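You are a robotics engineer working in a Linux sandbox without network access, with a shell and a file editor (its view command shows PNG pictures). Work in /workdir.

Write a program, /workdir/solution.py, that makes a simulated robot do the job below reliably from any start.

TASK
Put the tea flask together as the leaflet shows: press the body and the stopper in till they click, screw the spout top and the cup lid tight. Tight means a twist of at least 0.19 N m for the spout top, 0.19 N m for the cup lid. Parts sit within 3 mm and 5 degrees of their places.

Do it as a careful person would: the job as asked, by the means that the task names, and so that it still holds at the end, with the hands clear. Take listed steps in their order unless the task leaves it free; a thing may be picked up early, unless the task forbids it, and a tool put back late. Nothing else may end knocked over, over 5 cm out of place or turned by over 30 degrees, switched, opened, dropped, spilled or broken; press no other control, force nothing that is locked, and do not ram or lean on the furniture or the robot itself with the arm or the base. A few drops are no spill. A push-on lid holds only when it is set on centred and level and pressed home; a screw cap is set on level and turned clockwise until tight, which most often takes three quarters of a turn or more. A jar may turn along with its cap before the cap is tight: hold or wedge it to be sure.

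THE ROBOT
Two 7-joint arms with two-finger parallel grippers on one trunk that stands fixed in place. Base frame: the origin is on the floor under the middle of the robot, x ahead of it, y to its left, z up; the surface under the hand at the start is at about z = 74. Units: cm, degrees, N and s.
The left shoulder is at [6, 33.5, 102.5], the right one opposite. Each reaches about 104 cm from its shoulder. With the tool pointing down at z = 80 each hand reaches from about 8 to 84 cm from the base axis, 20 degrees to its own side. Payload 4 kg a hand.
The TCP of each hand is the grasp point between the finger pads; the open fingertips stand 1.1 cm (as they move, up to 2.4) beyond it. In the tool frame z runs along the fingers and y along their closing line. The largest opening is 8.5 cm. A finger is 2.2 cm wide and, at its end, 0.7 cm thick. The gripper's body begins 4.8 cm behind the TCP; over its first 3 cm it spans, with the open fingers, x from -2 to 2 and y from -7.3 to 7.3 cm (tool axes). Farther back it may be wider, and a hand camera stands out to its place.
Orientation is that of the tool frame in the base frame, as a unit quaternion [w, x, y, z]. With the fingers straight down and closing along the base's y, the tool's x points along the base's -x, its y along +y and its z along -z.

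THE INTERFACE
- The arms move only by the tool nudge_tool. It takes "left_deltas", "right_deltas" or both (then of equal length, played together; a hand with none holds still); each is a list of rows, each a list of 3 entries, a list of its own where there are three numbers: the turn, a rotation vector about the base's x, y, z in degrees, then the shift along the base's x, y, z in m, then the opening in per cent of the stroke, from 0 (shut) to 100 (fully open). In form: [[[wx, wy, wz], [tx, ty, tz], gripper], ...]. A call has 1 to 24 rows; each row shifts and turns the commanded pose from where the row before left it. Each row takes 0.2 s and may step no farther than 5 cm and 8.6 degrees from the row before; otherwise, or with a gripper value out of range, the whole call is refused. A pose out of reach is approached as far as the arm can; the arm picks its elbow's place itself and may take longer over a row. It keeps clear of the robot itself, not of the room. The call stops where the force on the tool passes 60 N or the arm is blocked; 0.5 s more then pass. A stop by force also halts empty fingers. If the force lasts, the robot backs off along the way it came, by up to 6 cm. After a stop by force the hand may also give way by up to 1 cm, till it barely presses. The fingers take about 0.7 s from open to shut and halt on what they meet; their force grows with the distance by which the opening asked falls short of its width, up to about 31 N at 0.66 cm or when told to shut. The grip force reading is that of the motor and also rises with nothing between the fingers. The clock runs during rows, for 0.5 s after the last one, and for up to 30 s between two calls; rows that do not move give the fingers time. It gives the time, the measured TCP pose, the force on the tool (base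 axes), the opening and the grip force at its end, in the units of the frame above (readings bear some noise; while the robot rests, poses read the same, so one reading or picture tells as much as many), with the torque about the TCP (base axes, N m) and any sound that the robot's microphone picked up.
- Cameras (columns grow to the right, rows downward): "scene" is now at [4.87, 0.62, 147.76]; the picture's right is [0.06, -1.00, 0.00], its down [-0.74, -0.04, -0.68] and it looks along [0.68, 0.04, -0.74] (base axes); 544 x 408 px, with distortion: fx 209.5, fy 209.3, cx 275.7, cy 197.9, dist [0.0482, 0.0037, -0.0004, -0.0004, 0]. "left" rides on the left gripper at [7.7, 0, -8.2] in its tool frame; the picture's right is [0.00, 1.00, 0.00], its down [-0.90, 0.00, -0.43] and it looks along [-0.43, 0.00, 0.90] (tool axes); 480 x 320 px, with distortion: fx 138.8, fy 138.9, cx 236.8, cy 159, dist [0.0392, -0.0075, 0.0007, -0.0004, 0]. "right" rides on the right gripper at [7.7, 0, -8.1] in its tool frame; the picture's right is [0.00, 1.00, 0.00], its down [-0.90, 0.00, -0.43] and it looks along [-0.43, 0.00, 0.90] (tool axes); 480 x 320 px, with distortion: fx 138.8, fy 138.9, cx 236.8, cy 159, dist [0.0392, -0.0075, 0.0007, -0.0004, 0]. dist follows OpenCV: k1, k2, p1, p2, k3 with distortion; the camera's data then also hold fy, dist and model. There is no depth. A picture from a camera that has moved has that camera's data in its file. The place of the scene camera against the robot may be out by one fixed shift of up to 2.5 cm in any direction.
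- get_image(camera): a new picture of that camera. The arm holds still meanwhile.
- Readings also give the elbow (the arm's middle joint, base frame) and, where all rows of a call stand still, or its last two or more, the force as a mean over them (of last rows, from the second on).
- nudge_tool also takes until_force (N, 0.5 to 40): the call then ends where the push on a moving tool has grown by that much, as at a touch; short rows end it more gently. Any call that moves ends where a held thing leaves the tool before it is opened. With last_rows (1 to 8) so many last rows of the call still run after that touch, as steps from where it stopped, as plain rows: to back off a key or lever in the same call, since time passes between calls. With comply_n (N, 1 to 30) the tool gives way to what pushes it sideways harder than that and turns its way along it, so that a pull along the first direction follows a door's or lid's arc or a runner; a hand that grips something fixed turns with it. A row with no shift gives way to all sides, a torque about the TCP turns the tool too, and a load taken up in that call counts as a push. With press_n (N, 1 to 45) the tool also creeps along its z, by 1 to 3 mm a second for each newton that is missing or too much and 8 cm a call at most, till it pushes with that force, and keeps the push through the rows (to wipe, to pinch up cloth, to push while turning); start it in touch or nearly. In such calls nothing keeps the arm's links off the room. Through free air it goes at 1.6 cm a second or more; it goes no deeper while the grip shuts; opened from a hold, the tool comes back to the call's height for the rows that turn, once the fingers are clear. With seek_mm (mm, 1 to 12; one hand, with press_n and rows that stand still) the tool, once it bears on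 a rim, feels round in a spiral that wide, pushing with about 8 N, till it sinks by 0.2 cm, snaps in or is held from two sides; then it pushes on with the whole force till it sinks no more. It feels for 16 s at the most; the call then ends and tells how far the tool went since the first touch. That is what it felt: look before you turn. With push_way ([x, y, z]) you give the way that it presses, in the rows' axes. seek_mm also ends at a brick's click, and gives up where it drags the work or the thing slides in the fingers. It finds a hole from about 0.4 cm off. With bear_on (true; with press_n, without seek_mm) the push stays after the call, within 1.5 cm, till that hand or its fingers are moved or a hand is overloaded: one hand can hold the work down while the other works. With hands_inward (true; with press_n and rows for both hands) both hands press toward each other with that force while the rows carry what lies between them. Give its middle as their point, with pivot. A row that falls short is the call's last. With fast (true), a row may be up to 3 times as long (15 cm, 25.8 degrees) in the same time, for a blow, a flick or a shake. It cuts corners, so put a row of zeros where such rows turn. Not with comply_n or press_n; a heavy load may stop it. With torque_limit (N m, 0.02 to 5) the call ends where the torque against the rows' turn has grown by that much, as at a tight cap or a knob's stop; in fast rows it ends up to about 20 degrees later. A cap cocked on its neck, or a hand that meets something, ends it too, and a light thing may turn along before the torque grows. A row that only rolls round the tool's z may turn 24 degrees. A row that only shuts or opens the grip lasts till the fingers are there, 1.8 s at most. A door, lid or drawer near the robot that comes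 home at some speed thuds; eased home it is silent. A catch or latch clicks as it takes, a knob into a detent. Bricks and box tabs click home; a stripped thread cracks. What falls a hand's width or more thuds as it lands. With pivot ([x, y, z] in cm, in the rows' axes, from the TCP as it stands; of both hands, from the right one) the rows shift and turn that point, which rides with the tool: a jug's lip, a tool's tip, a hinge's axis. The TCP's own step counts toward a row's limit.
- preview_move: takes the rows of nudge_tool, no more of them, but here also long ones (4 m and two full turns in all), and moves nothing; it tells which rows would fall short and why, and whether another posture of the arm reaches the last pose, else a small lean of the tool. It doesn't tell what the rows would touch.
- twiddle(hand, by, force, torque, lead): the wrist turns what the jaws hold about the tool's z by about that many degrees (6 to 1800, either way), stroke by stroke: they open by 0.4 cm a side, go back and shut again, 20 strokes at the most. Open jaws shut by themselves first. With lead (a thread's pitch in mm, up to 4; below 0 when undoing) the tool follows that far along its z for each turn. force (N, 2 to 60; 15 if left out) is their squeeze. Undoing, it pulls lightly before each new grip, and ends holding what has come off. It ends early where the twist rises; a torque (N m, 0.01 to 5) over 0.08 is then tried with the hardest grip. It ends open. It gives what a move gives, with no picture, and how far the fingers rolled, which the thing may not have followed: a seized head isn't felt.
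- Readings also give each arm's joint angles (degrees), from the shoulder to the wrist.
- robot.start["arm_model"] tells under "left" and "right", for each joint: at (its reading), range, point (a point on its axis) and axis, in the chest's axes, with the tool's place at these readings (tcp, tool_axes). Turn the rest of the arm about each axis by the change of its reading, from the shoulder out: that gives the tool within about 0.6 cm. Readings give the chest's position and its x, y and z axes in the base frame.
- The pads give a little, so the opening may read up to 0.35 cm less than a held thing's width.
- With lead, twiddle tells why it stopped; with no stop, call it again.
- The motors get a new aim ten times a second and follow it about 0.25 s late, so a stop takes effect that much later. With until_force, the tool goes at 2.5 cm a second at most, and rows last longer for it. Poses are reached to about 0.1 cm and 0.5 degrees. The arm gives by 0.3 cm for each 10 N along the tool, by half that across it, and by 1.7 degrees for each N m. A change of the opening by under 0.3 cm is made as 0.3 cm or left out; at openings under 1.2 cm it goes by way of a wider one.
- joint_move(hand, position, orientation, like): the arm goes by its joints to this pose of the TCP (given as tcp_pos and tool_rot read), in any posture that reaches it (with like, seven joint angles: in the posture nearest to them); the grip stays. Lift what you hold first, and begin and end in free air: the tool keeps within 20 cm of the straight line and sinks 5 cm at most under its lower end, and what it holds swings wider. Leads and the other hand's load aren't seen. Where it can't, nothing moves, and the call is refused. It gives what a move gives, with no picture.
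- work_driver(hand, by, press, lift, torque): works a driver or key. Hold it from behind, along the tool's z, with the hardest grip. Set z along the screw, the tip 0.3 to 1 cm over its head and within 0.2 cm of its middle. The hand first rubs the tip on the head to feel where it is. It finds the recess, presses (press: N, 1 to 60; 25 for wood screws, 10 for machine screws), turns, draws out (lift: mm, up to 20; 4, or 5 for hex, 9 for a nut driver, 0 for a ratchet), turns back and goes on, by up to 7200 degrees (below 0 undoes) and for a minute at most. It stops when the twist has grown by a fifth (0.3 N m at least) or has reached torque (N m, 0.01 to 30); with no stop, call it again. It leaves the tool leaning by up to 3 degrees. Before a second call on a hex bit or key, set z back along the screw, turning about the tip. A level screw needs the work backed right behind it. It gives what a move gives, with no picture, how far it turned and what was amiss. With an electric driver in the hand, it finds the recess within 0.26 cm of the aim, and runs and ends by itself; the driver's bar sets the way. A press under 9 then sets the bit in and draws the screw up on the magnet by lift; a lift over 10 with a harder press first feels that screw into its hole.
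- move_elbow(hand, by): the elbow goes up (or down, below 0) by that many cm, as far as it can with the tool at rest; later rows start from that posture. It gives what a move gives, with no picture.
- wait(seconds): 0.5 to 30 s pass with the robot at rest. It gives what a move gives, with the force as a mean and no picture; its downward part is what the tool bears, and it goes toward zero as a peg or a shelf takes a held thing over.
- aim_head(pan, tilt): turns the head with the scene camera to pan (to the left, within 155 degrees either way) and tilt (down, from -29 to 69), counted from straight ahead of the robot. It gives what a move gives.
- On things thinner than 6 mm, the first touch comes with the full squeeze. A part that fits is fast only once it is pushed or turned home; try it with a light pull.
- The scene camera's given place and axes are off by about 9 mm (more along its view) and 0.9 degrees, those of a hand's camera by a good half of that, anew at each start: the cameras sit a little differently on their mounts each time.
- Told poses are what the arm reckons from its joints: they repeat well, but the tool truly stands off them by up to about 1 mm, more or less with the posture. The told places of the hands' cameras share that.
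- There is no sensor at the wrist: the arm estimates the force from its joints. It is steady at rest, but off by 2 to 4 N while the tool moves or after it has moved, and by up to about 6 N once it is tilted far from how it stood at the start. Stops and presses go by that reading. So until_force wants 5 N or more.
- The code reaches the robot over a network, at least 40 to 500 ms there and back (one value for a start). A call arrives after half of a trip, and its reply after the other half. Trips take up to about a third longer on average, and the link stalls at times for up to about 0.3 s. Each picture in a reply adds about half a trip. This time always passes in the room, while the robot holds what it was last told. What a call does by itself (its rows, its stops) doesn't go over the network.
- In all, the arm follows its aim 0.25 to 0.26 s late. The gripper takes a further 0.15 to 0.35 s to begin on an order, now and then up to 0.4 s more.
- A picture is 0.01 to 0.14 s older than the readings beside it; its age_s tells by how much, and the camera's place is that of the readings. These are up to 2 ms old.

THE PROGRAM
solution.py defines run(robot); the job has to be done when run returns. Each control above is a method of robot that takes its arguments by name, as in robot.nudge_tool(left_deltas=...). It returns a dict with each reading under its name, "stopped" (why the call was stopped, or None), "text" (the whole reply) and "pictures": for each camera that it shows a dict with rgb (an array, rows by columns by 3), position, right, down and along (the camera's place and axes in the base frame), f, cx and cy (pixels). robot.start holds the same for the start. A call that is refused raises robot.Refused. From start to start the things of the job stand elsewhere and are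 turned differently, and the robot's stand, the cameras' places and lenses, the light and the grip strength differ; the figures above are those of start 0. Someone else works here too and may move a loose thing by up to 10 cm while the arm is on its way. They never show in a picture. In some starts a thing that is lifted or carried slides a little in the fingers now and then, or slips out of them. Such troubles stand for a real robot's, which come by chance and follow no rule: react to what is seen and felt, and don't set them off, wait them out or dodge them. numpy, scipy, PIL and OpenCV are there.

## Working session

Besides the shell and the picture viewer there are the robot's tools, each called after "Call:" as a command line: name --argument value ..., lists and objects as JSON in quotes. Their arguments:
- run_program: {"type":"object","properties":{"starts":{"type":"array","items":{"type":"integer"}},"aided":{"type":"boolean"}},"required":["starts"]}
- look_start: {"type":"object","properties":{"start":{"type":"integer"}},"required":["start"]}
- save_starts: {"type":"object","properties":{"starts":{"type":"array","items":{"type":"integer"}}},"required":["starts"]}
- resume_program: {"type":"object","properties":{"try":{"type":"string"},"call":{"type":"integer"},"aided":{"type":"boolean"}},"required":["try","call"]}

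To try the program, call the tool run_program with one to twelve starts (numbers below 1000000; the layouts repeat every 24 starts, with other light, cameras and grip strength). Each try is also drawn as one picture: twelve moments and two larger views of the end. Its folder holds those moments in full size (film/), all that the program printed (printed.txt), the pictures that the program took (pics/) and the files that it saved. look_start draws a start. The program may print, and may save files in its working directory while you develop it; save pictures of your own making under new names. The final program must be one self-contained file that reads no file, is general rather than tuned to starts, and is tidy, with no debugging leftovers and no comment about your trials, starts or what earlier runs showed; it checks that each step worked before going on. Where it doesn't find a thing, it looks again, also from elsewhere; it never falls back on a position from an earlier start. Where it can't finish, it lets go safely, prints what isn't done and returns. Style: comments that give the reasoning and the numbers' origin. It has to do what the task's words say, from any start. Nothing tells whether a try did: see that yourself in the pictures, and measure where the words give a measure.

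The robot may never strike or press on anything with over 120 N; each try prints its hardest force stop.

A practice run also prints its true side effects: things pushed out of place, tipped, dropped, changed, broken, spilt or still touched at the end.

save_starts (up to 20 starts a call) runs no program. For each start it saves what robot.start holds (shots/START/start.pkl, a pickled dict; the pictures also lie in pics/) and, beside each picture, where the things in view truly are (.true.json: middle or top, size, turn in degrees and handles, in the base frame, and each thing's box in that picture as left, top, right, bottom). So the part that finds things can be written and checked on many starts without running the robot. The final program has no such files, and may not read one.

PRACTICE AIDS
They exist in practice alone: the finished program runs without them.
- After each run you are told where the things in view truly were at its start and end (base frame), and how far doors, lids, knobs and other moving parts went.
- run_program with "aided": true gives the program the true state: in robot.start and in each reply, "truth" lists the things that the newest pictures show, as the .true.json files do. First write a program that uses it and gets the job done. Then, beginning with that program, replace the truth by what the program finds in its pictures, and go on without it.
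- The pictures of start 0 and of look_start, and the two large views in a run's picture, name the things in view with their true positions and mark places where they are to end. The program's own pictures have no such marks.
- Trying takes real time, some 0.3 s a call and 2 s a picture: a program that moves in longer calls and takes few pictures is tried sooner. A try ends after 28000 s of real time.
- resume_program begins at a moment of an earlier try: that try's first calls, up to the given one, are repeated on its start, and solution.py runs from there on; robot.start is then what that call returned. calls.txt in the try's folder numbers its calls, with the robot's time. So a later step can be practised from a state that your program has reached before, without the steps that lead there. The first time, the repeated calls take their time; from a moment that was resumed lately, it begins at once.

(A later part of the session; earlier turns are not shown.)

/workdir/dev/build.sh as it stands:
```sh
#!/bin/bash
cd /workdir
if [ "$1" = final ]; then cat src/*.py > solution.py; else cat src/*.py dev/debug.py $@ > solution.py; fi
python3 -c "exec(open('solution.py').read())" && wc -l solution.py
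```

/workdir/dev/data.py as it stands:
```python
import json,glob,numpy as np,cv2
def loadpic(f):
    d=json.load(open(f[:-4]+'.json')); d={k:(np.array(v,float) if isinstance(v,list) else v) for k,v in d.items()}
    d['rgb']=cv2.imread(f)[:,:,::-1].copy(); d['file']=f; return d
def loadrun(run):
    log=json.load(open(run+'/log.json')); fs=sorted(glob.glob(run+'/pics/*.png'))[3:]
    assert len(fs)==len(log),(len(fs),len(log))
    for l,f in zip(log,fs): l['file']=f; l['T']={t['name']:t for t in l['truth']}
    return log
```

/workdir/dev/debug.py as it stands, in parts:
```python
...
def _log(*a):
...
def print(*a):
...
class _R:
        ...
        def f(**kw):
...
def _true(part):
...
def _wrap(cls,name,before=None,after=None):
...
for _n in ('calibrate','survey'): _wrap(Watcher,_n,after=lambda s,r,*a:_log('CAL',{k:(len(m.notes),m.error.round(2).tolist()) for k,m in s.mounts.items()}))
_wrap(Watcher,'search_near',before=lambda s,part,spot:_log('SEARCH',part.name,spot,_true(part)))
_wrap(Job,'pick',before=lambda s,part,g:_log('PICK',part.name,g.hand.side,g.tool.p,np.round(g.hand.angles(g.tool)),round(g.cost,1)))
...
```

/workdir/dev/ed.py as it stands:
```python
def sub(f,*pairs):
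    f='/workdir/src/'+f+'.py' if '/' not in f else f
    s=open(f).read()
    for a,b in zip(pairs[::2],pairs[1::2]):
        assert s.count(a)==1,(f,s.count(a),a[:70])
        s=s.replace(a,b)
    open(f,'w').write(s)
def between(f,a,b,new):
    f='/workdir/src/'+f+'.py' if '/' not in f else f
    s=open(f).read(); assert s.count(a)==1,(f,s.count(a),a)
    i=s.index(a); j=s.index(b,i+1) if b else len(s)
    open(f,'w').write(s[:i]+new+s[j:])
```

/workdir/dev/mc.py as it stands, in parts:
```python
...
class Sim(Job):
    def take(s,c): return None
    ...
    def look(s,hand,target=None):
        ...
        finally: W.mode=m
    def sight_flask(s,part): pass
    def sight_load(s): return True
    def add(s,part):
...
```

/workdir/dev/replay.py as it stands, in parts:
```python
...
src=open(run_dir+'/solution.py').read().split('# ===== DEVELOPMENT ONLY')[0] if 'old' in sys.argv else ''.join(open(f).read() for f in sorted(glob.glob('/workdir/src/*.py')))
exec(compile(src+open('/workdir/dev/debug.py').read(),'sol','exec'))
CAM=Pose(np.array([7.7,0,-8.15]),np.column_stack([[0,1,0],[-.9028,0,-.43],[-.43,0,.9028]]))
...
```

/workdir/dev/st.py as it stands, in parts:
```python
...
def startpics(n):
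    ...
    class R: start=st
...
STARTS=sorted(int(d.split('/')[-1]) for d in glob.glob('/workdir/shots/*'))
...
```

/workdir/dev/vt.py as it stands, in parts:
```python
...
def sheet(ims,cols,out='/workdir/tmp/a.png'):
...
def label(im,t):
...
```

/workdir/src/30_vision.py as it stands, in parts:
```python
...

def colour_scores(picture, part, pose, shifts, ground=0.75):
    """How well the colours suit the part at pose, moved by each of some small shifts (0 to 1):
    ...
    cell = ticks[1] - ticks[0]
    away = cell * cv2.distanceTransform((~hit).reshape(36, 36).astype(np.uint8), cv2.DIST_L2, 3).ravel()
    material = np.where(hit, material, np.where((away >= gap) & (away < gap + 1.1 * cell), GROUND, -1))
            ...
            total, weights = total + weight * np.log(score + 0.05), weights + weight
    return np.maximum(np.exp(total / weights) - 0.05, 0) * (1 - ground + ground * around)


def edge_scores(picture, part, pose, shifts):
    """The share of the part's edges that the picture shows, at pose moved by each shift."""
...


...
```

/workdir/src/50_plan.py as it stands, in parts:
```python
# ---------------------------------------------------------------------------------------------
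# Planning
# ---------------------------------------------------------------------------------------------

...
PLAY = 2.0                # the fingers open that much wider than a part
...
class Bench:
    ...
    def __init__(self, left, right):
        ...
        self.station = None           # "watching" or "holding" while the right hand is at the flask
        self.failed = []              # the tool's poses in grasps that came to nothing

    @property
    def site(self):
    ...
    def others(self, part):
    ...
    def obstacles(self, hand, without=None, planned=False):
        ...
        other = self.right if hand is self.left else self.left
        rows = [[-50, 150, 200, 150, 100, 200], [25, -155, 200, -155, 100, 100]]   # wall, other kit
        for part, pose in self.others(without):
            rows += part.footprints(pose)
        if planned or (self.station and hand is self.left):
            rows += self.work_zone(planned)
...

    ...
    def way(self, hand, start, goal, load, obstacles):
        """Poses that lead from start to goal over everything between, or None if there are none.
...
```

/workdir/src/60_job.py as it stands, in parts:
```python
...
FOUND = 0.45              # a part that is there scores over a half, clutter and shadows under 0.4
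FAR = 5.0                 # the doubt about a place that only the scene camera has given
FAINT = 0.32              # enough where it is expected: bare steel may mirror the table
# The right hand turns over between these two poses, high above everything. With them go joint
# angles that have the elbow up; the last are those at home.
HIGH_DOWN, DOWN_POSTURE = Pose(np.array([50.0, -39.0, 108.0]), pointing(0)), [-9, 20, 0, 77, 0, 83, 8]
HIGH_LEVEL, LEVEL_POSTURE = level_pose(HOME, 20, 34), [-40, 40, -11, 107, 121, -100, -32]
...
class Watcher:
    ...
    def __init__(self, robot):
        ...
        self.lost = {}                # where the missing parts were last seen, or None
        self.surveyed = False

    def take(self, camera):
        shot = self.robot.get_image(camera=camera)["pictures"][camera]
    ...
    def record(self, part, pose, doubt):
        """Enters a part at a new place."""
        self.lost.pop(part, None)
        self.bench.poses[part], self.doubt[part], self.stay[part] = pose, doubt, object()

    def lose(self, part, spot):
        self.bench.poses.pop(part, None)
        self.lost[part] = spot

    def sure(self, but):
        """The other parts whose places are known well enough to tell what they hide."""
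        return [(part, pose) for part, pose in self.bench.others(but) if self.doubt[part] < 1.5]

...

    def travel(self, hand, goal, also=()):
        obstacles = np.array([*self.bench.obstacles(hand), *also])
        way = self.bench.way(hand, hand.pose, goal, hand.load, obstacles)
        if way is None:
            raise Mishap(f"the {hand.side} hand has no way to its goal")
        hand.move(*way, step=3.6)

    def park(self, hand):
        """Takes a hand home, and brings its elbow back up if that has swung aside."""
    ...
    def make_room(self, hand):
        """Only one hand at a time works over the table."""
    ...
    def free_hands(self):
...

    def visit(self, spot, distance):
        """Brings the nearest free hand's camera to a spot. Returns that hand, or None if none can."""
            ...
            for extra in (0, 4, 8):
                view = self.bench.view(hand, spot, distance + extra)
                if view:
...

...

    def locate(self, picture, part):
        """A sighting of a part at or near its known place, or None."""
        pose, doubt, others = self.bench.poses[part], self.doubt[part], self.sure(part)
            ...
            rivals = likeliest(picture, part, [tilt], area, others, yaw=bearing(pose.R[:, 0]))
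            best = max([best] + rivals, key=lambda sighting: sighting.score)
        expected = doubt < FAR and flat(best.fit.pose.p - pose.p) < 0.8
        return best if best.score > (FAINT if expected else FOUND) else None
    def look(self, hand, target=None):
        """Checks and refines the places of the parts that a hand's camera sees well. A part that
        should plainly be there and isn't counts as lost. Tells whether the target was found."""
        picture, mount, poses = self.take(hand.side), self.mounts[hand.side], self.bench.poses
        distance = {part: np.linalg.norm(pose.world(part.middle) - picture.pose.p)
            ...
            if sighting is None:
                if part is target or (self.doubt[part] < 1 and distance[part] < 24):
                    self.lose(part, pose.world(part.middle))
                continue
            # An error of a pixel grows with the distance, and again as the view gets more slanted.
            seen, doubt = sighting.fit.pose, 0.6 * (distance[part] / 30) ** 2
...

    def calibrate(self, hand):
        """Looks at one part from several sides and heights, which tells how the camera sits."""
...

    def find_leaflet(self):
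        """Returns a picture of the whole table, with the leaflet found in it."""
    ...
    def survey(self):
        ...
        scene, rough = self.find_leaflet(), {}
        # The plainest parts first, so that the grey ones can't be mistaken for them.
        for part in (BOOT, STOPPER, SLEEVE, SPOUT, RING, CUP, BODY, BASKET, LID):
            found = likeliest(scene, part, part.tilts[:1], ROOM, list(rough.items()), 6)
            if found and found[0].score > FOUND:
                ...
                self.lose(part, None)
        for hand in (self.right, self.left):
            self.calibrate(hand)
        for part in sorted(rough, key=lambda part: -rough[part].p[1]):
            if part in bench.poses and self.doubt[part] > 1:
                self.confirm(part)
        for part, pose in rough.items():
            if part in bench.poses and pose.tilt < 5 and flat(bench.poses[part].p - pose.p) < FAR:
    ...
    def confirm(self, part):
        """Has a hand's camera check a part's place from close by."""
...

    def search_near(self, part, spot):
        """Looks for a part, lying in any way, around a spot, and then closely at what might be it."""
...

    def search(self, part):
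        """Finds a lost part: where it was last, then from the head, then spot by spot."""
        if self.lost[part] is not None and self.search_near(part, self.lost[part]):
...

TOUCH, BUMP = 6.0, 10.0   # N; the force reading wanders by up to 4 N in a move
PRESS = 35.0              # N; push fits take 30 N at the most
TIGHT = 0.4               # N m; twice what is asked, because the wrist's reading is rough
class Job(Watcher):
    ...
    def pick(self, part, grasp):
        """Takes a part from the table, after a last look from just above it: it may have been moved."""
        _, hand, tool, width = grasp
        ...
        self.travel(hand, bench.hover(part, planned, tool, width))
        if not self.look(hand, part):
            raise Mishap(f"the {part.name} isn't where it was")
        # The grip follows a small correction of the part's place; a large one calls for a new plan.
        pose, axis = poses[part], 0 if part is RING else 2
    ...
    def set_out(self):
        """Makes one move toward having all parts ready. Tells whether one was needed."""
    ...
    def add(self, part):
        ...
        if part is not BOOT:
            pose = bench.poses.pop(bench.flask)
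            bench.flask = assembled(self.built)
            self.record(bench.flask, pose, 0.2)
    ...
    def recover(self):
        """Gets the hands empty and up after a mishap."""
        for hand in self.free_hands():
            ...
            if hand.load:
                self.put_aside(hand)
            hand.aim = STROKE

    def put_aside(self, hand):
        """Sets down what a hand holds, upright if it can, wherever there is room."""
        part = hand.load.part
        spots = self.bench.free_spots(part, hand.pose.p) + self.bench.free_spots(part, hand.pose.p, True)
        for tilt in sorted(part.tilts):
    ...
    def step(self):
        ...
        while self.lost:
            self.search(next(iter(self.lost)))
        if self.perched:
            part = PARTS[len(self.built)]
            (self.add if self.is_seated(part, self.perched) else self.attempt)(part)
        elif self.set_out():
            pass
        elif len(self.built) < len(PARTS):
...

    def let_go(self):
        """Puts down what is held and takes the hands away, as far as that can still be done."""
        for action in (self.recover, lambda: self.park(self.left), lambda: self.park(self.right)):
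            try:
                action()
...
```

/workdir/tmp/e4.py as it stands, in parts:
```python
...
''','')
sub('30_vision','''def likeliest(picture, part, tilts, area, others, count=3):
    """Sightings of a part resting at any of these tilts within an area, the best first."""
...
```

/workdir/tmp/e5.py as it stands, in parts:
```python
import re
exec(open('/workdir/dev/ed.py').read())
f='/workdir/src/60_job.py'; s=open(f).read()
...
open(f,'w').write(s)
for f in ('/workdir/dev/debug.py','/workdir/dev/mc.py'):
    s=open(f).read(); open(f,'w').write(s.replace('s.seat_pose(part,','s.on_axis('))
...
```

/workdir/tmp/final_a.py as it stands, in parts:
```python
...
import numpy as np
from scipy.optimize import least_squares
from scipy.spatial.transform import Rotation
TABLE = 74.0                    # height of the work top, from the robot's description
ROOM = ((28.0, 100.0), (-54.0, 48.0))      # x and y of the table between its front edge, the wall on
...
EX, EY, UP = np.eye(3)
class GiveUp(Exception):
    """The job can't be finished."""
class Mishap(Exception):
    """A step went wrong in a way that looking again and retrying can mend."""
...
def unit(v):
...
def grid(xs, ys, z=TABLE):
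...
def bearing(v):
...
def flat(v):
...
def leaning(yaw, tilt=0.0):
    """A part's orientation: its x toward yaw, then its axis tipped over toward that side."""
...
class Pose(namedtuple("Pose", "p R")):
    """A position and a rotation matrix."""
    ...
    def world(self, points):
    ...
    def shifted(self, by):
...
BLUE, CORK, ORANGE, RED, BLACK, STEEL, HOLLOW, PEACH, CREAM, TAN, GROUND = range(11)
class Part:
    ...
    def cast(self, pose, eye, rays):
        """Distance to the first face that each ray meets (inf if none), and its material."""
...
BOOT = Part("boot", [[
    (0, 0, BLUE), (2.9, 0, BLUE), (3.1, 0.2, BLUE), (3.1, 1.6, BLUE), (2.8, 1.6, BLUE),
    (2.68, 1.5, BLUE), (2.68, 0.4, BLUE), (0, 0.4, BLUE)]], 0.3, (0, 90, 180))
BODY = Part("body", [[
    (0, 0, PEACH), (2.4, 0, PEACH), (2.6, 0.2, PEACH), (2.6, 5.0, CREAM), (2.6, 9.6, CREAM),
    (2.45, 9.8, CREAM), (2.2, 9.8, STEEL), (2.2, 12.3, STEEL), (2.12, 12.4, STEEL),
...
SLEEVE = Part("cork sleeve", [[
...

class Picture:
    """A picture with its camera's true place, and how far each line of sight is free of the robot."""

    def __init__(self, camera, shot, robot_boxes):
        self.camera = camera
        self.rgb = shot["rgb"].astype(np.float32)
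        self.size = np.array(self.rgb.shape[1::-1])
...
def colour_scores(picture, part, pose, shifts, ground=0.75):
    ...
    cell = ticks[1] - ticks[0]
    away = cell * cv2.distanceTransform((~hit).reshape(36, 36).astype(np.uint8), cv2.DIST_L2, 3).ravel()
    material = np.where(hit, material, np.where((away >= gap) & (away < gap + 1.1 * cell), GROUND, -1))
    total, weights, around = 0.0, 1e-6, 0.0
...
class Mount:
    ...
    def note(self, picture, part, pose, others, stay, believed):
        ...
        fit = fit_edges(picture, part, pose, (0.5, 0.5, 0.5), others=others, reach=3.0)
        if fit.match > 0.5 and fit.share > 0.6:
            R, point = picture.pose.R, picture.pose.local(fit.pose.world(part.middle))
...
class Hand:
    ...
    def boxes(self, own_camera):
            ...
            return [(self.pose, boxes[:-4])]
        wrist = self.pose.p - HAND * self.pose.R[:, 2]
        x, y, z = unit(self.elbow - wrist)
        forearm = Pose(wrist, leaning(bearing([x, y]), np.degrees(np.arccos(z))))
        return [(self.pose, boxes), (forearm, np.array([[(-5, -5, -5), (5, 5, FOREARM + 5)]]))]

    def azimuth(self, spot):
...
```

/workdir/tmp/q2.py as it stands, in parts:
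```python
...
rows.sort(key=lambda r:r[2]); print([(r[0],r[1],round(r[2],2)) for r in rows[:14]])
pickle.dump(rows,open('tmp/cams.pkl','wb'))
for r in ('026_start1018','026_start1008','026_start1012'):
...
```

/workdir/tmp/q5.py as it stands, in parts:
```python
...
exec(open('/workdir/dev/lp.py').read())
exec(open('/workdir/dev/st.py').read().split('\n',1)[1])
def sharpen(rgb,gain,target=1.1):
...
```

View /workdir/tmp/a.png

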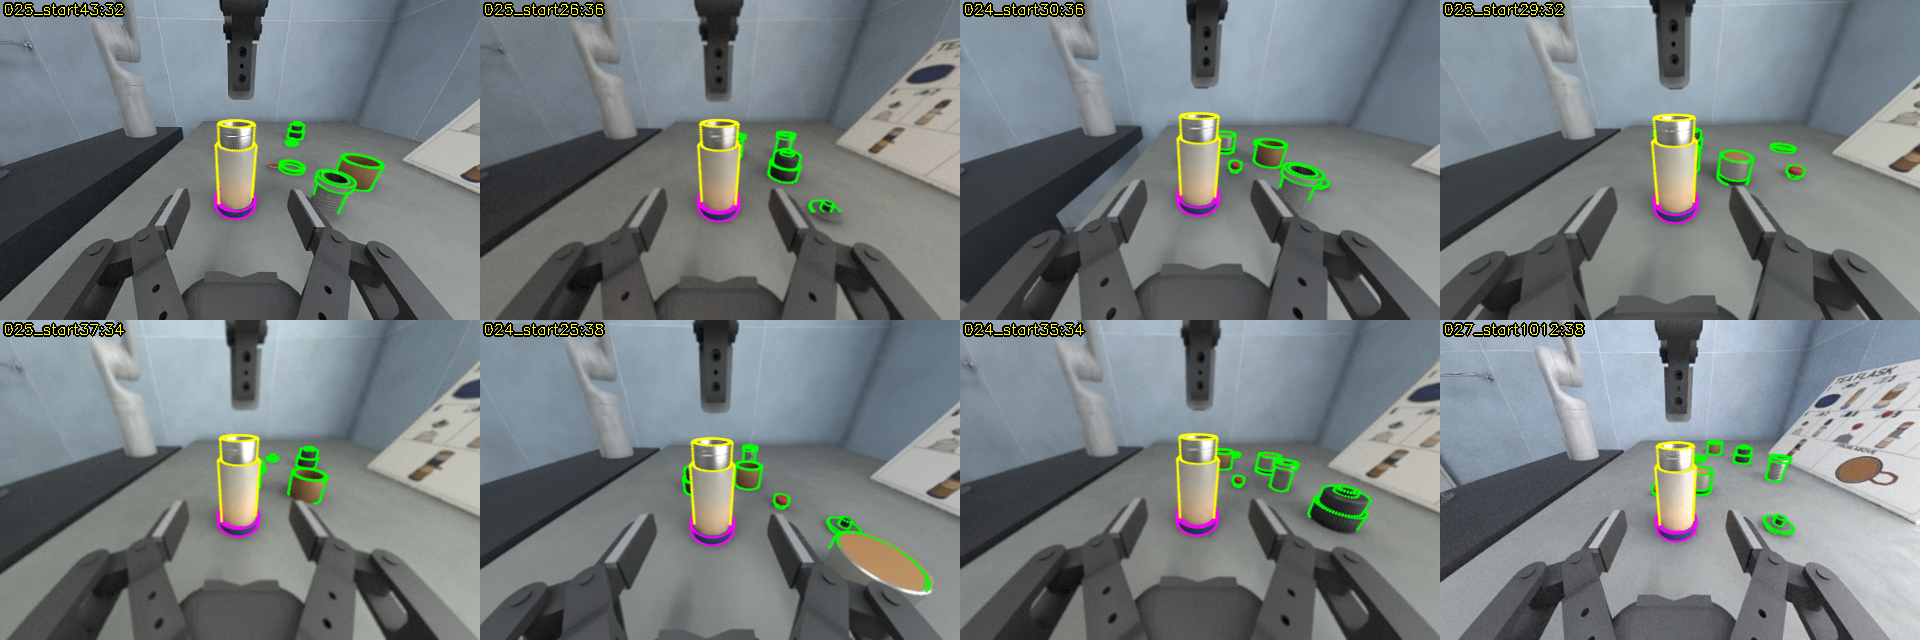

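```bash
cd /workdir; cp -r src tmp/src_a; cat > tmp/e1.py <<'EOF'
exec(open('/workdir/dev/ed.py').read())
sub('30_vision',
'''class Picture:
    """A picture with''','''def sharpened(rgb):
    """A soft lens's picture made as sharp as a middling one's, so that the same bounds serve all.

    An edge's slope falls with the root of its blur's variance. So the strongest edges' slopes under
    two smoothings tell that variance, which is 1.1 square pixels for a good lens."""
    def slopes(smoothing):
        grey = cv2.GaussianBlur(rgb.mean(2), (0, 0), smoothing)
        return cv2.dilate(np.hypot(cv2.Sobel(grey, -1, 1, 0), cv2.Sobel(grey, -1, 0, 1)), None) + 1e-3

    fine, coarse = slopes(0.7), slopes(2.0)
    ratio = np.median((fine / coarse)[coarse >= np.percentile(coarse, 97)])
    variance = (2.0 ** 2 - 0.7 ** 2) / max(ratio ** 2 - 1, 1.5)
    detail = rgb - cv2.GaussianBlur(rgb, (0, 0), 1.3)
    return np.clip(rgb + 1.3 ** 2 * max(variance - 1.1, 0) * detail, 0, 255).astype(np.float32)


class Picture:
    """A picture with''',
'self.rgb = shot["rgb"].astype(np.float32)','self.rgb = sharpened(shot["rgb"].astype(np.float32))',
'if fit.match > 0.5 and fit.share > 0.6:','if fit.match > 0.4 and fit.share > 0.6:')
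sub('40_arms',
'''        wrist = self.pose.p - HAND * self.pose.R[:, 2]
        x, y, z = unit(self.elbow - wrist)
        forearm = Pose(wrist, leaning(bearing([x, y]), np.degrees(np.arccos(z))))
        return [(self.pose, boxes), (forearm, np.array([[(-5, -5, -5), (5, 5, FOREARM + 5)]]))]
''','''        frames, wrist = [(self.pose, boxes)], self.pose.p - HAND * self.pose.R[:, 2]
        for start, length, half in ((wrist, FOREARM, 5), (self.shoulder, UPPER_ARM, 7)):
            x, y, z = unit(self.elbow - start)
            frames.append((Pose(start, leaning(bearing([x, y]), np.degrees(np.arccos(z)))),
                           np.array([[(-half, -half, -half), (half, half, length + half)]])))
        return frames
''')
sub('50_plan',
'''        self.failed = []              # the tool's poses in grasps that came to nothing
''','''        self.failed = []              # the tool's poses in grasps that came to nothing
        self.unseen = []              # footprints of where something unknown may stand
''',
'''# wall, other kit
        for part, pose in self.others(without):
''','''# wall, other kit
        rows += self.unseen
        for part, pose in self.others(without):
''')
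sub('60_job',
'''FAINT = 0.32              # enough where it is expected: bare steel may mirror the table
''','''FAINT = 0.32              # enough where it is expected: bare steel may mirror the table
MIMICS = (BASKET, LID)    # their grey rings also fit on bigger parts, so they are looked for last
TOUCH, BUMP = 6.0, 10.0   # N; the force reading wanders by up to 4 N in a move
''',
'''TOUCH, BUMP = 6.0, 10.0   # N; the force reading wanders by up to 4 N in a move
PRESS =''','PRESS =',
'''        self.surveyed = False

''','''        self.suspects = set()         # parts that may have been moved and need a close look
        self.doubted = set()          # the stays that have been suspected before
        self.surveyed = False

''',
'''    def sure(self, but):
''','''    def suspect(self, part):
        """Only once for each stay, since shine or shade may make a part hard to see for good."""
        if self.stay[part] not in self.doubted:
            self.doubted.add(self.stay[part])
            self.suspects.add(part)

    def sure(self, but):
''',
'''    def travel(self, hand, goal, also=()):
''','''    def travel(self, hand, goal, also=()):
        """Goes to a goal over all that is known. A load comes down by feel: something may be there now."""
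''',
'''        hand.move(*way, step=3.6)

''','''        peak = max(range(len(way)), key=lambda k: (round(way[k].p[2], 1), k))
        if hand.load and way[peak].p[2] > goal.p[2] + 1:
            hand.move(*way[:peak + 1], step=3.6)
            hand.move(*way[peak + 1:], step=2.0, until_force=2 * BUMP)
        else:
            hand.move(*way, step=3.6)

''',
'''            best = max([best] + rivals, key=lambda sighting: sighting.score)
''','''            # What lies nearer to another part's place is likelier to be that part.
            rivals = [rival for rival in rivals if self.nearest(rival.fit.pose.world(part.middle)) is part]
            best = max([best] + rivals, key=lambda sighting: sighting.score)
''',
'''    def locate(self, picture, part):
''','''    def nearest(self, spot):
        poses = self.bench.poses
        return min(poses, key=lambda part: flat(poses[part].world(part.middle) - spot))

    def locate(self, picture, part):
''',
'''        """Checks and refines the places of the parts that a hand's camera sees well. A part that
        should plainly be there and isn't counts as lost. Tells whether the target was found."""
''','''        """Checks and refines the places of the parts that a hand's camera sees well. Tells whether
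        the target was found; if not, that counts as lost."""
''',
'''                if part is target or (self.doubt[part] < 1 and distance[part] < 24):
                    self.lose(part, pose.world(part.middle))
                continue
''','''                if part is target:
                    self.lose(part, pose.world(part.middle))
                elif self.doubt[part] < 1:
                    self.suspect(part)
                continue
            self.suspects.discard(part)
''',
'''        self.lost.pop(part, None)
        self.bench.poses[part]''','''        self.lost.pop(part, None)
        self.suspects.discard(part)
        self.bench.poses[part]''',
'''        self.bench.poses.pop(part, None)
        self.lost[part] = spot
''','''        self.bench.poses.pop(part, None)
        self.suspects.discard(part)
        self.lost[part] = spot
''',
'''        # The plainest parts first, so that the grey ones can't be mistaken for them.
        for part in (BOOT, STOPPER, SLEEVE, SPOUT, RING, CUP, BODY, BASKET, LID):
''','''        for part in (BOOT, STOPPER, SLEEVE, SPOUT, RING, CUP, BODY, *MIMICS):      # the plainest first
''',
'''        for hand in (self.right, self.left):
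            self.calibrate(hand)
''','''        for hand in (self.right, self.left):
            tried = []
            for _ in range(3):                # five measurements fix a camera's six unknowns well
                if len(self.mounts[hand.side].notes) < 5:
                    tried += self.calibrate(hand, tried)
''')
between('60_job','    def calibrate(self, hand):','    def find_leaflet','''    def glance(self, strict=False):
        """Notes the parts that the head doesn't see in their places; unless strict, hidden ones pass."""
        picture = self.take("scene")
        for part, pose in self.bench.poses.items():
            if part in PARTS:
                score, fit = examine(picture, part, pose, others=self.sure(part))
                if score < FAINT and strict:
                    self.suspects.add(part)
                elif score < FAINT and fit.share > 0.8:
                    self.suspect(part)

    def calibrate(self, hand, tried):
        """Looks at one part from several sides and heights, which tells how the camera sits.
        Prefers a part that hasn't been tried, and returns those that it has looked at."""
        poses, used = self.bench.poses, []
        self.make_room(hand)
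        for turned, distance, aside in ((0, 16, (0, 0)), (75, 10, (-1, 3)), (20, 15, (6, -7)),
                                        (-70, 8, (3, 2)), (-20, 7, (0, -1))):
            targets = [part for part in poses if poses[part].tilt < 5]
            targets.sort(key=lambda part: abs(flat(poses[part].p - hand.shoulder) - 52) + 30 * (part in tried)
                         + 12 * (part in (*MIMICS, RING)))           # these show the weakest edges
            for part in targets:
                view = self.bench.view(hand, poses[part].world(part.middle), distance, turned, aside)
                if view:
                    self.travel(hand, view)
                    self.look(hand, part)
                    used.append(part)
                    break
            if turned != -20:             # places are no better yet than the camera is known
                for part in poses:
                    self.doubt[part] = max(self.doubt[part], 1.4)
        return used

''')
between('60_job','''    def search(self, part):
        """Finds a lost part''','''

# -----------''','''    def search_from_head(self, part):
        """Has a hand look where the head suspects a part; at last with both hands out of its view."""
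        self.park(self.left)
        for hand in (self.left, self.right) if self.bench.station else (self.right,):
            self.park(hand)
            found = likeliest(self.take("scene"), part, part.tilts, ROOM, self.sure(part))
            for sighting in found[:2]:
                if sighting.score > 0.35 and self.search_near(part, sighting.fit.pose.world(part.middle)):
                    return True
        return False

    def search(self, part):
        """Finds a lost part: where it was last, then from the head, then spot by spot. Before that
        last, it is left lost for a new round without the parts that it may have been taken for."""
        spot, poses = self.lost[part], self.bench.poses
        if (spot is not None and self.search_near(part, spot)) or self.search_from_head(part):
            return
        mimics = [mimic for mimic in MIMICS if mimic in poses and part is not LID]
        for mimic in mimics:
            self.lose(mimic, poses[mimic].world(mimic.middle))
        spots = grid([38, 58, 78], [32, 12, -8, -28, -44])
        if not mimics and not any(self.search_near(part, spot) for spot in spots):
            raise GiveUp(f"the {part.name} can't be found")
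''')
sub('60_job',
'''        if not self.look(hand, part):
            raise Mishap(f"the {part.name} isn't where it was")
''','''        self.glance()
        if not self.look(hand, part):
            raise Mishap(f"the {part.name} isn't where it was")
        for other in self.suspects:           # it may be in the way now
            raise Mishap(f"the {other.name} seems to have been moved")
''',
'''        """Takes a part from the table, after a last look from just above it: it may have been moved."""''',
'''        """Takes a part from the table, after a last look at it and the others: they may have been moved."""''',
'''            pose = bench.poses.pop(bench.flask)
''','''            self.suspects.discard(bench.flask)
            pose = bench.poses.pop(bench.flask)
''',
'''        """Gets the hands empty and up after a mishap."""''','''        """Gets the hands empty and up after a mishap, and checks what it may have disturbed."""''',
'''                self.put_aside(hand)
            hand.aim = STROKE
''','''                self.put_aside(hand)
            hand.aim = STROKE
        self.bench.unseen.clear()
        if self.surveyed:
            self.glance(strict=True)
''',
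'''        """Sets down what a hand holds, upright if it can, wherever there is room."""
        part = hand.load.part
''','''        """Sets down what a hand holds, upright if it can, wherever there is room. It may have been
        stopped by a part that has been moved: that would be within two radii, and a basket high."""
        part, (x, y, _) = hand.load.part, hand.pose.p
        self.bench.unseen.append([x, y, x, y, 7.0, TABLE + BASKET.height])
''',
'''            self.search(next(iter(self.lost)))
''','''            self.search(min(self.lost, key=lambda part: (part is LID, part is BASKET)))
''',
'''        elif self.set_out():
''','''        elif self.suspects:
            self.confirm(self.suspects.pop())
        elif self.set_out():
''',
'''    def let_go(self):
        """Puts down what is held and takes the hands away, as far as that can still be done."""
        for action in (self.recover, lambda: self.park(self.left), lambda: self.park(self.right)):
''','''    def lower_loads(self):
        """The last resort: lowers what is still held till it touches something, and lets go."""
        for hand in self.free_hands():
            if hand.load:
                hand.feel_down(hand.pose.p[2] - TABLE, 0.5, TOUCH)
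                hand.open(hand.opening + PLAY)
                hand.move(hand.pose.shifted(10 * UP), step=1.5)

    def let_go(self):
        """Puts down what is held and takes the hands away, as far as that can still be done."""
        for action in (self.recover, self.lower_loads,
                       lambda: self.park(self.left), lambda: self.park(self.right)):
''')
sub('/workdir/dev/debug.py','''_wrap(Watcher,'search_near',''','''_wrap(Watcher,'glance',after=lambda s,r,*a,**k:s.suspects and _log('  SUSPECTS',k,[p.name for p in s.suspects]))
_wrap(Watcher,'suspect',before=lambda s,part:_log('  SUSPECT',part.name,s.bench.poses[part].p,_true(part)))
_wrap(Job,'put_aside',before=lambda s,h:_log('ASIDE',h.load.part.name,h.pose.p))
_wrap(Watcher,'search_near',''')
sub('/workdir/dev/mc.py','''    def sight_flask(s,part): pass''','''    def glance(s,strict=False): pass
    def sight_flask(s,part): pass''')
EOF
python3 tmp/e1.py && dev/build.sh && awk 'length>110' src/*.py; python3 dev/replay.py runs/026_start1008 11 | cut -c1-170 | grep -v 'locate \(boot\|stop\|carry\|cork\)' | tail -32;  python3 dev/replay.py runs/026_start1018 11 | cut -c1-170 | tail -22
```

```text
2036 solution.py
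   0.0 c6   record boot [60.35 20.76 74.  ] 0 5.0 
   0.0 c6   record stopper [ 77.56 -11.77  74.  ] 0 5.0 
   0.0 c6   record cork sleeve [70.11 37.71 74.  ] 0 5.0 
   0.0 c6   record spout top [70.54 16.88 74.  ] 0 5.0 
   0.0 c6   record carry ring [57.04 -6.22 74.  ] 0 5.0 
   0.0 c6   record cup lid [ 69.06 -10.33  74.  ] 0 5.0 
   0.0 c6   record body [90.41 24.18 76.6 ] 90 5.0 
   0.0 c6   record tea basket [73.87  6.95 74.  ] 0 5.0 
   0.0 c6   record strainer lid [ 76.56 -28.6   74.  ] 0 5.0 
   0.0 c8   pic 2 right call 8
   0.0 c8     locate cup lid 0.65 D28 
   0.0 c8     locate tea basket 0.51 D32 
   0.0 c10   pic 3 right call 10
   0.0 c10     locate cup lid 0.64 D22 
   0.0 c12   pic 4 right call 12
   0.0 c12     locate cup lid 0.65 D27 
   0.0 c12     locate strainer lid 0.63 D29 
   0.0 c14   pic 5 right call 14
   0.0 c14     locate cup lid none
   0.0 c14   LOSE cup lid [ 69.82 -12.44  76.4 ] None
   0.0 c16   pic 6 right call 16
   0.0 c16 CAL {'left': (0, [0.0, 0.0, 0.0, 0.0, 0.0, 0.0]), 'right': (12, [0.17, 0.11, -0.43, 0.14, 0.05, 0.25]), 'scene': (0, [0.0, 0.0, 0.0, 0.0, 0.0, 0.0])}
   0.0 c19   pic 7 left call 19
   0.0 c19     locate spout top 0.74 D26 
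   0.0 c21   pic 8 left call 21
   0.0 c21     locate spout top 0.62 D25 
   0.0 c21     locate tea basket 0.70 D32 
   0.0 c23   pic 9 left call 23
   0.0 c25   pic 10 left call 25
   0.0 c25     locate spout top 0.71 D18 
   0.0 c27   pic 11 left call 27
   0.0 c27 CAL {'left': (11, [-0.28, -0.39, 0.02, -0.3, -0.37, 0.01]), 'right': (12, [0.17, 0.11, -0.43, 0.14, 0.05, 0.25]), 'scene': (0, [0.0, 0.0, 0.0, 0.0, 0.0, 0.0])}
   0.0 c12     locate cork sleeve 0.74 D33 
   0.0 c14   pic 5 right call 14
   0.0 c14     locate spout top none
   0.0 c14   LOSE spout top [ 52.75 -30.85  76.8 ] None
   0.0 c14     locate cork sleeve 0.70 D25 
   0.0 c16   pic 6 right call 16
   0.0 c16     locate cork sleeve 0.64 D19 
   0.0 c16 CAL {'left': (0, [0.0, 0.0, 0.0, 0.0, 0.0, 0.0]), 'right': (9, [0.59, -0.03, -0.07, 0.12, 0.23, -0.24]), 'scene': (0, [0.0, 0.0, 0.0, 0.0, 0.0, 0.0])}
   0.0 c19   pic 7 left call 19
   0.0 c19     locate cork sleeve 0.61 D27 
   0.0 c21   pic 8 left call 21
   0.0 c21     locate cork sleeve 0.61 D22 
   0.0 c23   pic 9 left call 23
   0.0 c23     locate cork sleeve 0.50 D26 
   0.0 c24    off [ 51.19 -17.    84.37] [ 51.6 -16.7  84.4]
   0.0 c25   pic 10 left call 25
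   0.0 c25     locate cork sleeve 0.61 D19 
   0.0 c25     locate body 0.48 D32 
   0.0 c25     locate stopper 0.68 D29 
   0.0 c27   pic 11 left call 27
   0.0 c27     locate cork sleeve 0.65 D19 
   0.0 c27 CAL {'left': (6, [0.08, -0.06, 0.04, 0.0, -0.18, -0.69]), 'right': (9, [0.59, -0.03, -0.07, 0.12, 0.23, -0.24]), 'scene': (0, [0.0, 0.0, 0.0, 0.0, 0.0, 0.0])}
```

```bash
cd /workdir; cat > tmp/q7.py <<'EOF'
exec(open('/workdir/dev/st.py').read())
rows=[]
for n in STARTS[int(sys.argv[1])::2]:
    P,T=startpics(n)
    for cam,p in P.items():
        p.survey_table(None,0.3 if cam!='scene' else 1.0)
        for part,pose in T.items():
            if part is BODY: continue
            others=[(a,b) for a,b in T.items() if a is not part and a is not BODY]
            D=np.linalg.norm(pose.p-p.pose.p)
            if cam!='scene' and D>46 or not p.inside(p.project(pose.p),15): continue
            r=max((examine(p,part,pose.shifted(d),1.0,others) for d in (grid([-.7,.7],[-.7,.7],0) if cam!='scene' else grid([-3,-1.5,0,1.5,3],[-3,-1.5,0,1.5,3],0))),key=lambda s:s.score)
            if r.fit.share<0.9 or p.hidden(pose.world(part.hull),1.5).any(): continue
            rows.append((n,cam,part.name,r.score,r.fit.match,r.score**2/max(r.fit.match,1e-3),D,tuple(p.project(r.fit.pose.world(part.middle)))))
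pickle.dump(rows,open(f'tmp/q7_{sys.argv[1]}.pkl','wb'))
EOF
time (OMP_NUM_THREADS=1 python3 tmp/q7.py 0 & OMP_NUM_THREADS=1 python3 tmp/q7.py 1; wait); cat > tmp/q8.py <<'EOF'
exec(open('/workdir/dev/st.py').read())
rows=pickle.load(open('tmp/q7_0.pkl','rb'))+pickle.load(open('tmp/q7_1.pkl','rb'))
for scene in (0,1):
    print(scene,' | '.join(f"{nm[-5:]}({len(a)}) {a.min():.2f}/{np.percentile(a,5):.2f}/{np.median(a):.2f}" for nm in sorted({r[2] for r in rows}) for a in [np.array([r[3] for r in rows if r[2]==nm and (r[1]=='scene')==scene])] if len(a)))
ims=[]
for r in sorted(rows,key=lambda r:r[3])[:24]:
    rgb=loadpic(f'shots/{r[0]}/pics/000_{r[1]}.png')['rgb']; k=5
    im=cv2.warpAffine(rgb,np.array([[k,0,100-k*r[7][0]],[0,k,100-k*r[7][1]]],float),(200,200),flags=cv2.INTER_CUBIC)
    label(im,f'{r[0]} {r[1][0]} {r[2][-6:]} {r[3]:.2f}'); cv2.putText(im,f'm{r[4]:.2f} c{r[5]:.2f}',(3,195),0,0.5,(255,255,0),1); ims.append(im)
sheet(ims,8)
cams=pickle.load(open('tmp/cams.pkl','rb'))
print('dark',[(r[0],r[1][0]) for r in sorted(cams,key=lambda r:r[4])[:6]],'bright',[(r[0],r[1][0]) for r in sorted(cams,key=lambda r:-r[4])[:5]],'blur+noise',[(r[0],r[1][0],round(float(r[2]),2),round(float(r[3]),1)) for r in sorted(cams,key=lambda r:r[2]-0.15*r[3])[:8]])
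EOF
python3 tmp/q8.py
```

```text
0 boot(35) 0.62/0.63/0.71 |  ring(50) 0.60/0.61/0.69 | leeve(46) 0.39/0.43/0.54 | p lid(23) 0.58/0.62/0.71 | t top(29) 0.61/0.66/0.75 | opper(46) 0.73/0.76/0.84 | r lid(61) 0.32/0.51/0.70 | asket(37) 0.42/0.47/0.68
1 boot(114) 0.63/0.76/0.83 |  ring(89) 0.52/0.55/0.62 | leeve(82) 0.51/0.58/0.69 | p lid(97) 0.67/0.69/0.74 | t top(94) 0.62/0.68/0.78 | opper(109) 0.31/0.74/0.82 | r lid(107) 0.51/0.57/0.70 | asket(100) 0.63/0.68/0.76
dark [(2057, 'l'), (2046, 'l'), (2040, 'l'), (2032, 's'), (2, 'l'), (2032, 'l')] bright [(2026, 'r'), (2034, 'r'), (2081, 'r'), (2081, 'l'), (8, 'r')] blur+noise [(14, 'r', 1.65, 3.0), (2088, 'l', 1.63, 2.5), (2022, 'r', 1.75, 3.3), (2094, 'l', 1.63, 2.5), (0, 'l', 1.68, 2.8), (13, 'r', 1.61, 2.2), (10, 'l', 1.71, 2.8), (2077, 'r', 1.72, 2.8)]
real	4m5.135s
user	7m57.943s
sys	0m0.755s
```

View /workdir/tmp/a.png

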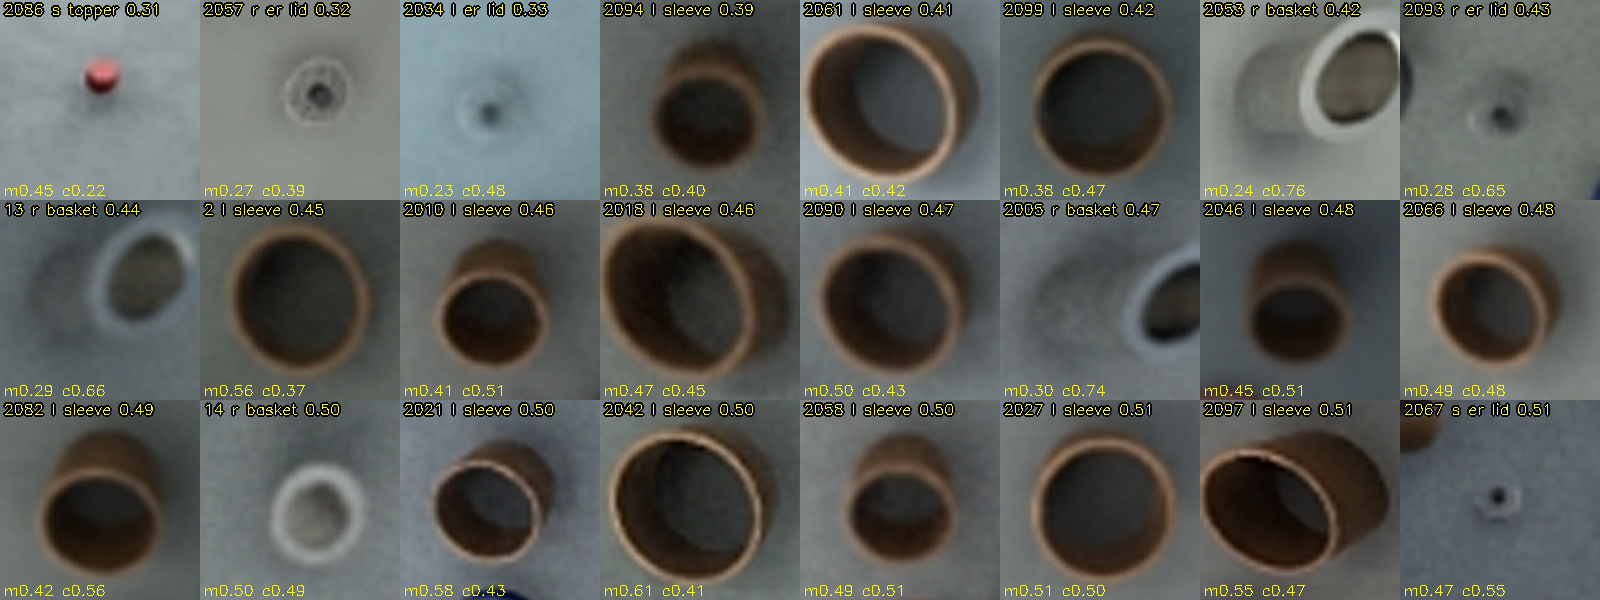

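```bash
cd /workdir; cat > tmp/q9.py <<'EOF'
exec(open('/workdir/dev/st.py').read())
rows=pickle.load(open('tmp/q7_0.pkl','rb'))+pickle.load(open('tmp/q7_1.pkl','rb'))
_mf=material_fitness; keep={}
def material_fitness(r): keep['r']=r; return _mf(r)
out={}
for n in sorted({r[0] for r in rows if r[1]!='scene'}):
    P,T=startpics(n)
    for r in rows:
        if r[0]!=n or r[1]=='scene' or r[2] not in('cork sleeve','carry ring','cup lid'): continue
        p=P[r[1]]; p.survey_table(None,0.3); part={q.name:q for q in PARTS}[r[2]]
        pose=max((examine(p,part,T[part].shifted(d)) for d in grid([-.7,.7],[-.7,.7],0)),key=lambda s:s.score).fit.pose
        rays=p.rays.reshape(-1,3)@p.pose.R.T; near=np.nonzero(rays@unit(pose.world(part.middle)-p.pose.p)>0.97)[0]
        d,m=part.cast(pose,p.pose.p,rays[near]); hit=np.isfinite(d); sh=p.rays.shape[:2]
        M=np.zeros(sh[0]*sh[1],np.uint8); M[near[hit]]=1; M=M.reshape(sh)
        ring=(cv2.dilate(M,np.ones((3,3)))>0)&(M==0)
        for key,mask in (((r[2],'in'),np.isin(np.arange(M.size),near[hit&np.isin(m,[CORK,ORANGE,TAN])]).reshape(sh)),((r[2],'ground'),ring)):
            v,u=np.nonzero(mask); q=keep['r'][np.minimum(v*3+1,319),np.minimum(u*3+1,479)]; mean=q.mean(1); a,b=(q[:,0]-q[:,1])/mean,(q[:,1]-q[:,2])/mean
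            out.setdefault(key,[]).append(np.column_stack([np.degrees(np.arctan2(b,a)),np.hypot(a,b),np.log(mean)]))
for k,v in out.items():
    v=np.vstack(v); print(k,len(v))
    for lo,hi in ((-3,-1.3),(-1.3,-0.9),(-0.9,-0.5),(-0.5,-0.1),(-0.1,2)):
        w=v[(v[:,2]>lo)&(v[:,2]<=hi)]
        if len(w)>20: print('  light',lo,hi,f'{len(w)/len(v):.2f}','hue',np.percentile(w[:,0],[5,25,50,75,95]).round(),'tint',np.percentile(w[:,1],[5,25,50,75,95]).round(2))
EOF
python3 tmp/q9.py
```

```text
('carry ring', 'in') 879
  light -0.9 -0.5 0.08 hue [16. 18. 20. 22. 24.] tint [0.25 0.5  0.66 0.76 0.94]
  light -0.5 -0.1 0.32 hue [16. 18. 19. 21. 24.] tint [0.32 0.47 0.56 0.65 0.75]
  light -0.1 2 0.57 hue [16. 18. 19. 20. 23.] tint [0.32 0.42 0.49 0.56 0.67]
('carry ring', 'ground') 2568
  light -0.9 -0.5 0.04 hue [10. 16. 19. 21. 25.] tint [0.14 0.23 0.35 0.47 0.57]
  light -0.5 -0.1 0.62 hue [-127.    6.   16.   20.   61.] tint [0.01 0.02 0.09 0.26 0.49]
  light -0.1 2 0.35 hue [-135.   -5.   17.   23.  124.] tint [0.   0.01 0.03 0.17 0.39]
('cork sleeve', 'in') 3458
  light -3 -1.3 0.20 hue [20. 29. 33. 36. 41.] tint [0.32 0.47 0.54 0.61 0.73]
  light -1.3 -0.9 0.26 hue [29. 34. 36. 39. 43.] tint [0.25 0.41 0.5  0.59 0.68]
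  light -0.9 -0.5 0.25 hue [30. 34. 36. 38. 41.] tint [0.14 0.34 0.47 0.55 0.62]
  light -0.5 -0.1 0.23 hue [28. 32. 35. 37. 40.] tint [0.18 0.28 0.35 0.44 0.57]
  light -0.1 2 0.06 hue [27. 32. 34. 36. 40.] tint [0.09 0.17 0.23 0.31 0.47]
('cork sleeve', 'ground') 2953
  light -3 -1.3 0.04 hue [-26.  18.  29.  39.  64.] tint [0.03 0.08 0.14 0.24 0.48]
  light -1.3 -0.9 0.11 hue [-12.  20.  32.  41.  84.] tint [0.02 0.05 0.09 0.16 0.32]
  light -0.9 -0.5 0.12 hue [-17.  23.  32.  38.  70.] tint [0.01 0.05 0.08 0.24 0.38]
  light -0.5 -0.1 0.44 hue [-132.  -10.   29.   43.  137.] tint [0.   0.01 0.02 0.06 0.26]
  light -0.1 2 0.29 hue [-92.  12.  31.  43. 128.] tint [0.   0.01 0.02 0.08 0.18]
('cup lid', 'in') 861
  light -0.1 2 0.99 hue [32. 35. 37. 38. 40.] tint [0.27 0.41 0.46 0.5  0.55]
('cup lid', 'ground') 874
  light -0.9 -0.5 0.05 hue [-148.  -82.  -18.  102.  155.] tint [0.01 0.01 0.01 0.02 0.04]
  light -0.5 -0.1 0.50 hue [-156.  -80.  -22.   37.  154.] tint [0.   0.01 0.01 0.02 0.07]
  light -0.1 2 0.45 hue [-111.  -26.   23.   32.   74.] tint [0.   0.01 0.03 0.11 0.21]
```

```bash
cd /workdir; cat > tmp/q10.py <<'EOF'
exec(open('/workdir/dev/st.py').read())
import inspect
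rows=[r for r in pickle.load(open('tmp/q7_0.pkl','rb'))+pickle.load(open('tmp/q7_1.pkl','rb')) if r[1]!='scene' and r[2]=='cork sleeve']
s=open('src/30_vision.py').read(); f=s[s.index('def colour_scores'):s.index('def edge_scores')]
exec(f.replace('def colour_scores','def cs0').replace("    return np.maximum(np.exp","    return np.exp(total/weights)-0.05,around\n    return np.maximum(np.exp"))
from scipy.ndimage import binary_fill_holes
exec(f.replace('def colour_scores','def cs1').replace("(~hit).reshape(36, 36)","(~binary_fill_holes(hit.reshape(36, 36)))").replace("    return np.maximum(np.exp","    return np.exp(total/weights)-0.05,around\n    return np.maximum(np.exp"))
out=[]
for r in sorted(rows,key=lambda r:r[3])[:14]:
    P,T=startpics(r[0]); p=P[r[1]]; p.survey_table(None,0.3); part=SLEEVE
    pose=max((examine(p,part,T[part].shifted(d)) for d in grid([-.7,.7],[-.7,.7],0)),key=lambda s:s.score).fit.pose
    print(r[0],round(r[3],2),round(r[4],2),round(r[6]),np.round(np.ravel(cs0(p,part,pose,np.zeros((1,3)))),2),np.round(np.ravel(cs1(p,part,pose,np.zeros((1,3)))),2))
EOF
python3 tmp/q10.py
```

```text
2094 0.39 0.38 39 [0.56 0.62] [0.56 0.78]
2061 0.41 0.41 34 [0.53 0.73] [0.53 1.  ]
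2099 0.42 0.38 34 [0.6 0.7] [0.6  0.99]
2 0.45 0.56 36 [0.5  0.64] [0.5  0.98]
2010 0.46 0.41 40 [0.68 0.66] [0.68 0.87]
2018 0.46 0.47 38 [0.55 0.75] [0.55 1.  ]
2090 0.47 0.5 36 [0.54 0.73] [0.54 1.  ]
2046 0.48 0.45 43 [0.61 0.79] [0.61 0.92]
2066 0.48 0.49 45 [0.62 0.69] [0.62 0.92]
2082 0.49 0.42 37 [0.71 0.73] [0.71 0.94]
2021 0.5 0.58 45 [0.55 0.71] [0.55 0.93]
2042 0.5 0.61 35 [0.53 0.7 ] [0.53 0.98]
2058 0.5 0.49 40 [0.63 0.74] [0.63 0.97]
2027 0.51 0.51 35 [0.72 0.61] [0.72 0.85]
```

```bash
cd /workdir; cat > tmp/e2.py <<'EOF'
exec(open('/workdir/dev/ed.py').read())
sub('10_head','from scipy.optimize','from scipy.ndimage import binary_fill_holes\nfrom scipy.optimize')
sub('30_vision','''    away = cell * cv2.distanceTransform((~hit).reshape(36, 36).astype(np.uint8), cv2.DIST_L2, 3).ravel()
''','''    outside = ~binary_fill_holes(hit.reshape(36, 36))    # the table inside a tube is too dark to tell
    away = cell * cv2.distanceTransform(outside.astype(np.uint8), cv2.DIST_L2, 3).ravel()
''')
sub('60_job','    def visit(self, spot, distance):','    def visit(self, spot, distance, turned=0):',
'view = self.bench.view(hand, spot, distance + extra)','view = self.bench.view(hand, spot, distance + extra, turned)')
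between('60_job','    def search_near(self, part, spot):','    def search_from_head','''    def identify(self, part, spot):
        """Looks closely at what might be a part. Steel may mirror the table, so if the likeness
        is only faint, it is seen from other sides too."""
        for turned in (0, 70, -70):
            hand = self.visit(spot, 10 + part.height / 2, turned)
            found = hand and likeliest(self.take(hand.side), part, part.tilts, square(spot, 5), self.sure(part))
            if not found or found[0].score < FAINT:
                break
            if found[0].score > FOUND:
                self.record(part, found[0].fit.pose, 0.3)
                return True
        return False

    def search_near(self, part, spot):
        """Looks for a part, lying in any way, around a spot."""
        hand = self.visit(np.array([*spot[:2], TABLE]), 20)
        found = hand and likeliest(self.take(hand.side), part, part.tilts, square(spot, 17), self.sure(part))
        return any(self.identify(part, fit.pose.world(part.middle))
                   for score, fit in (found or [])[:2] if score > FAINT)

''')
sub('60_job','''            for sighting in found[:2]:
                if sighting.score > 0.35 and self.search_near(part, sighting.fit.pose.world(part.middle)):
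                    return True
''','''            for score, fit in found[:2]:
                if score > FAINT and self.search_near(part, fit.pose.world(part.middle)):
                    return True
''')
EOF
python3 tmp/e2.py; awk 'length>110' src/*.py; dev/build.sh; cat dev/mc.sh; time dev/mc.sh 0 24 1; cut -c1-60 tmp/mc_1.txt | awk '{print $3}' | sort | uniq -c
```

```text
            found = hand and likeliest(self.take(hand.side), part, part.tilts, square(spot, 5), self.sure(part))
2042 solution.py
#!/bin/bash
# mc.sh first last mode
cd /workdir; export OMP_NUM_THREADS=1 OPENBLAS_NUM_THREADS=1
python3 dev/mc.py $1 $2 2 $3 > tmp/mc0.txt 2>&1 &
python3 dev/mc.py $(($1+1)) $2 2 $3 > tmp/mc1.txt 2>&1
wait; cat tmp/mc0.txt tmp/mc1.txt | sort -n > tmp/mc_$3.txt
echo "mode $3: $(grep -c ' ok ' tmp/mc_$3.txt) ok, $(grep -c FAIL tmp/mc_$3.txt) failed, $(grep -c '!' tmp/mc_$3.txt) with mishaps"
mode 1: 24 ok, 0 failed, 0 with mishaps
     24 ok
real	1m0.948s
user	1m56.995s
sys	0m0.200s
```

```bash
cd /workdir; cat > tmp/e3.py <<'EOF'
exec(open('/workdir/dev/ed.py').read())
sub('60_job','''        for turned in (0, 70, -70):
''','''        area, others = square(spot, 5), self.sure(part)
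        for turned in (0, 70, -70):
''','part.tilts, square(spot, 5), self.sure(part))\n            if not found','part.tilts, area, others)\n            if not found')
EOF
python3 tmp/e3.py; awk 'length>110' src/*.py; dev/build.sh
```

```text
2043 solution.py
```

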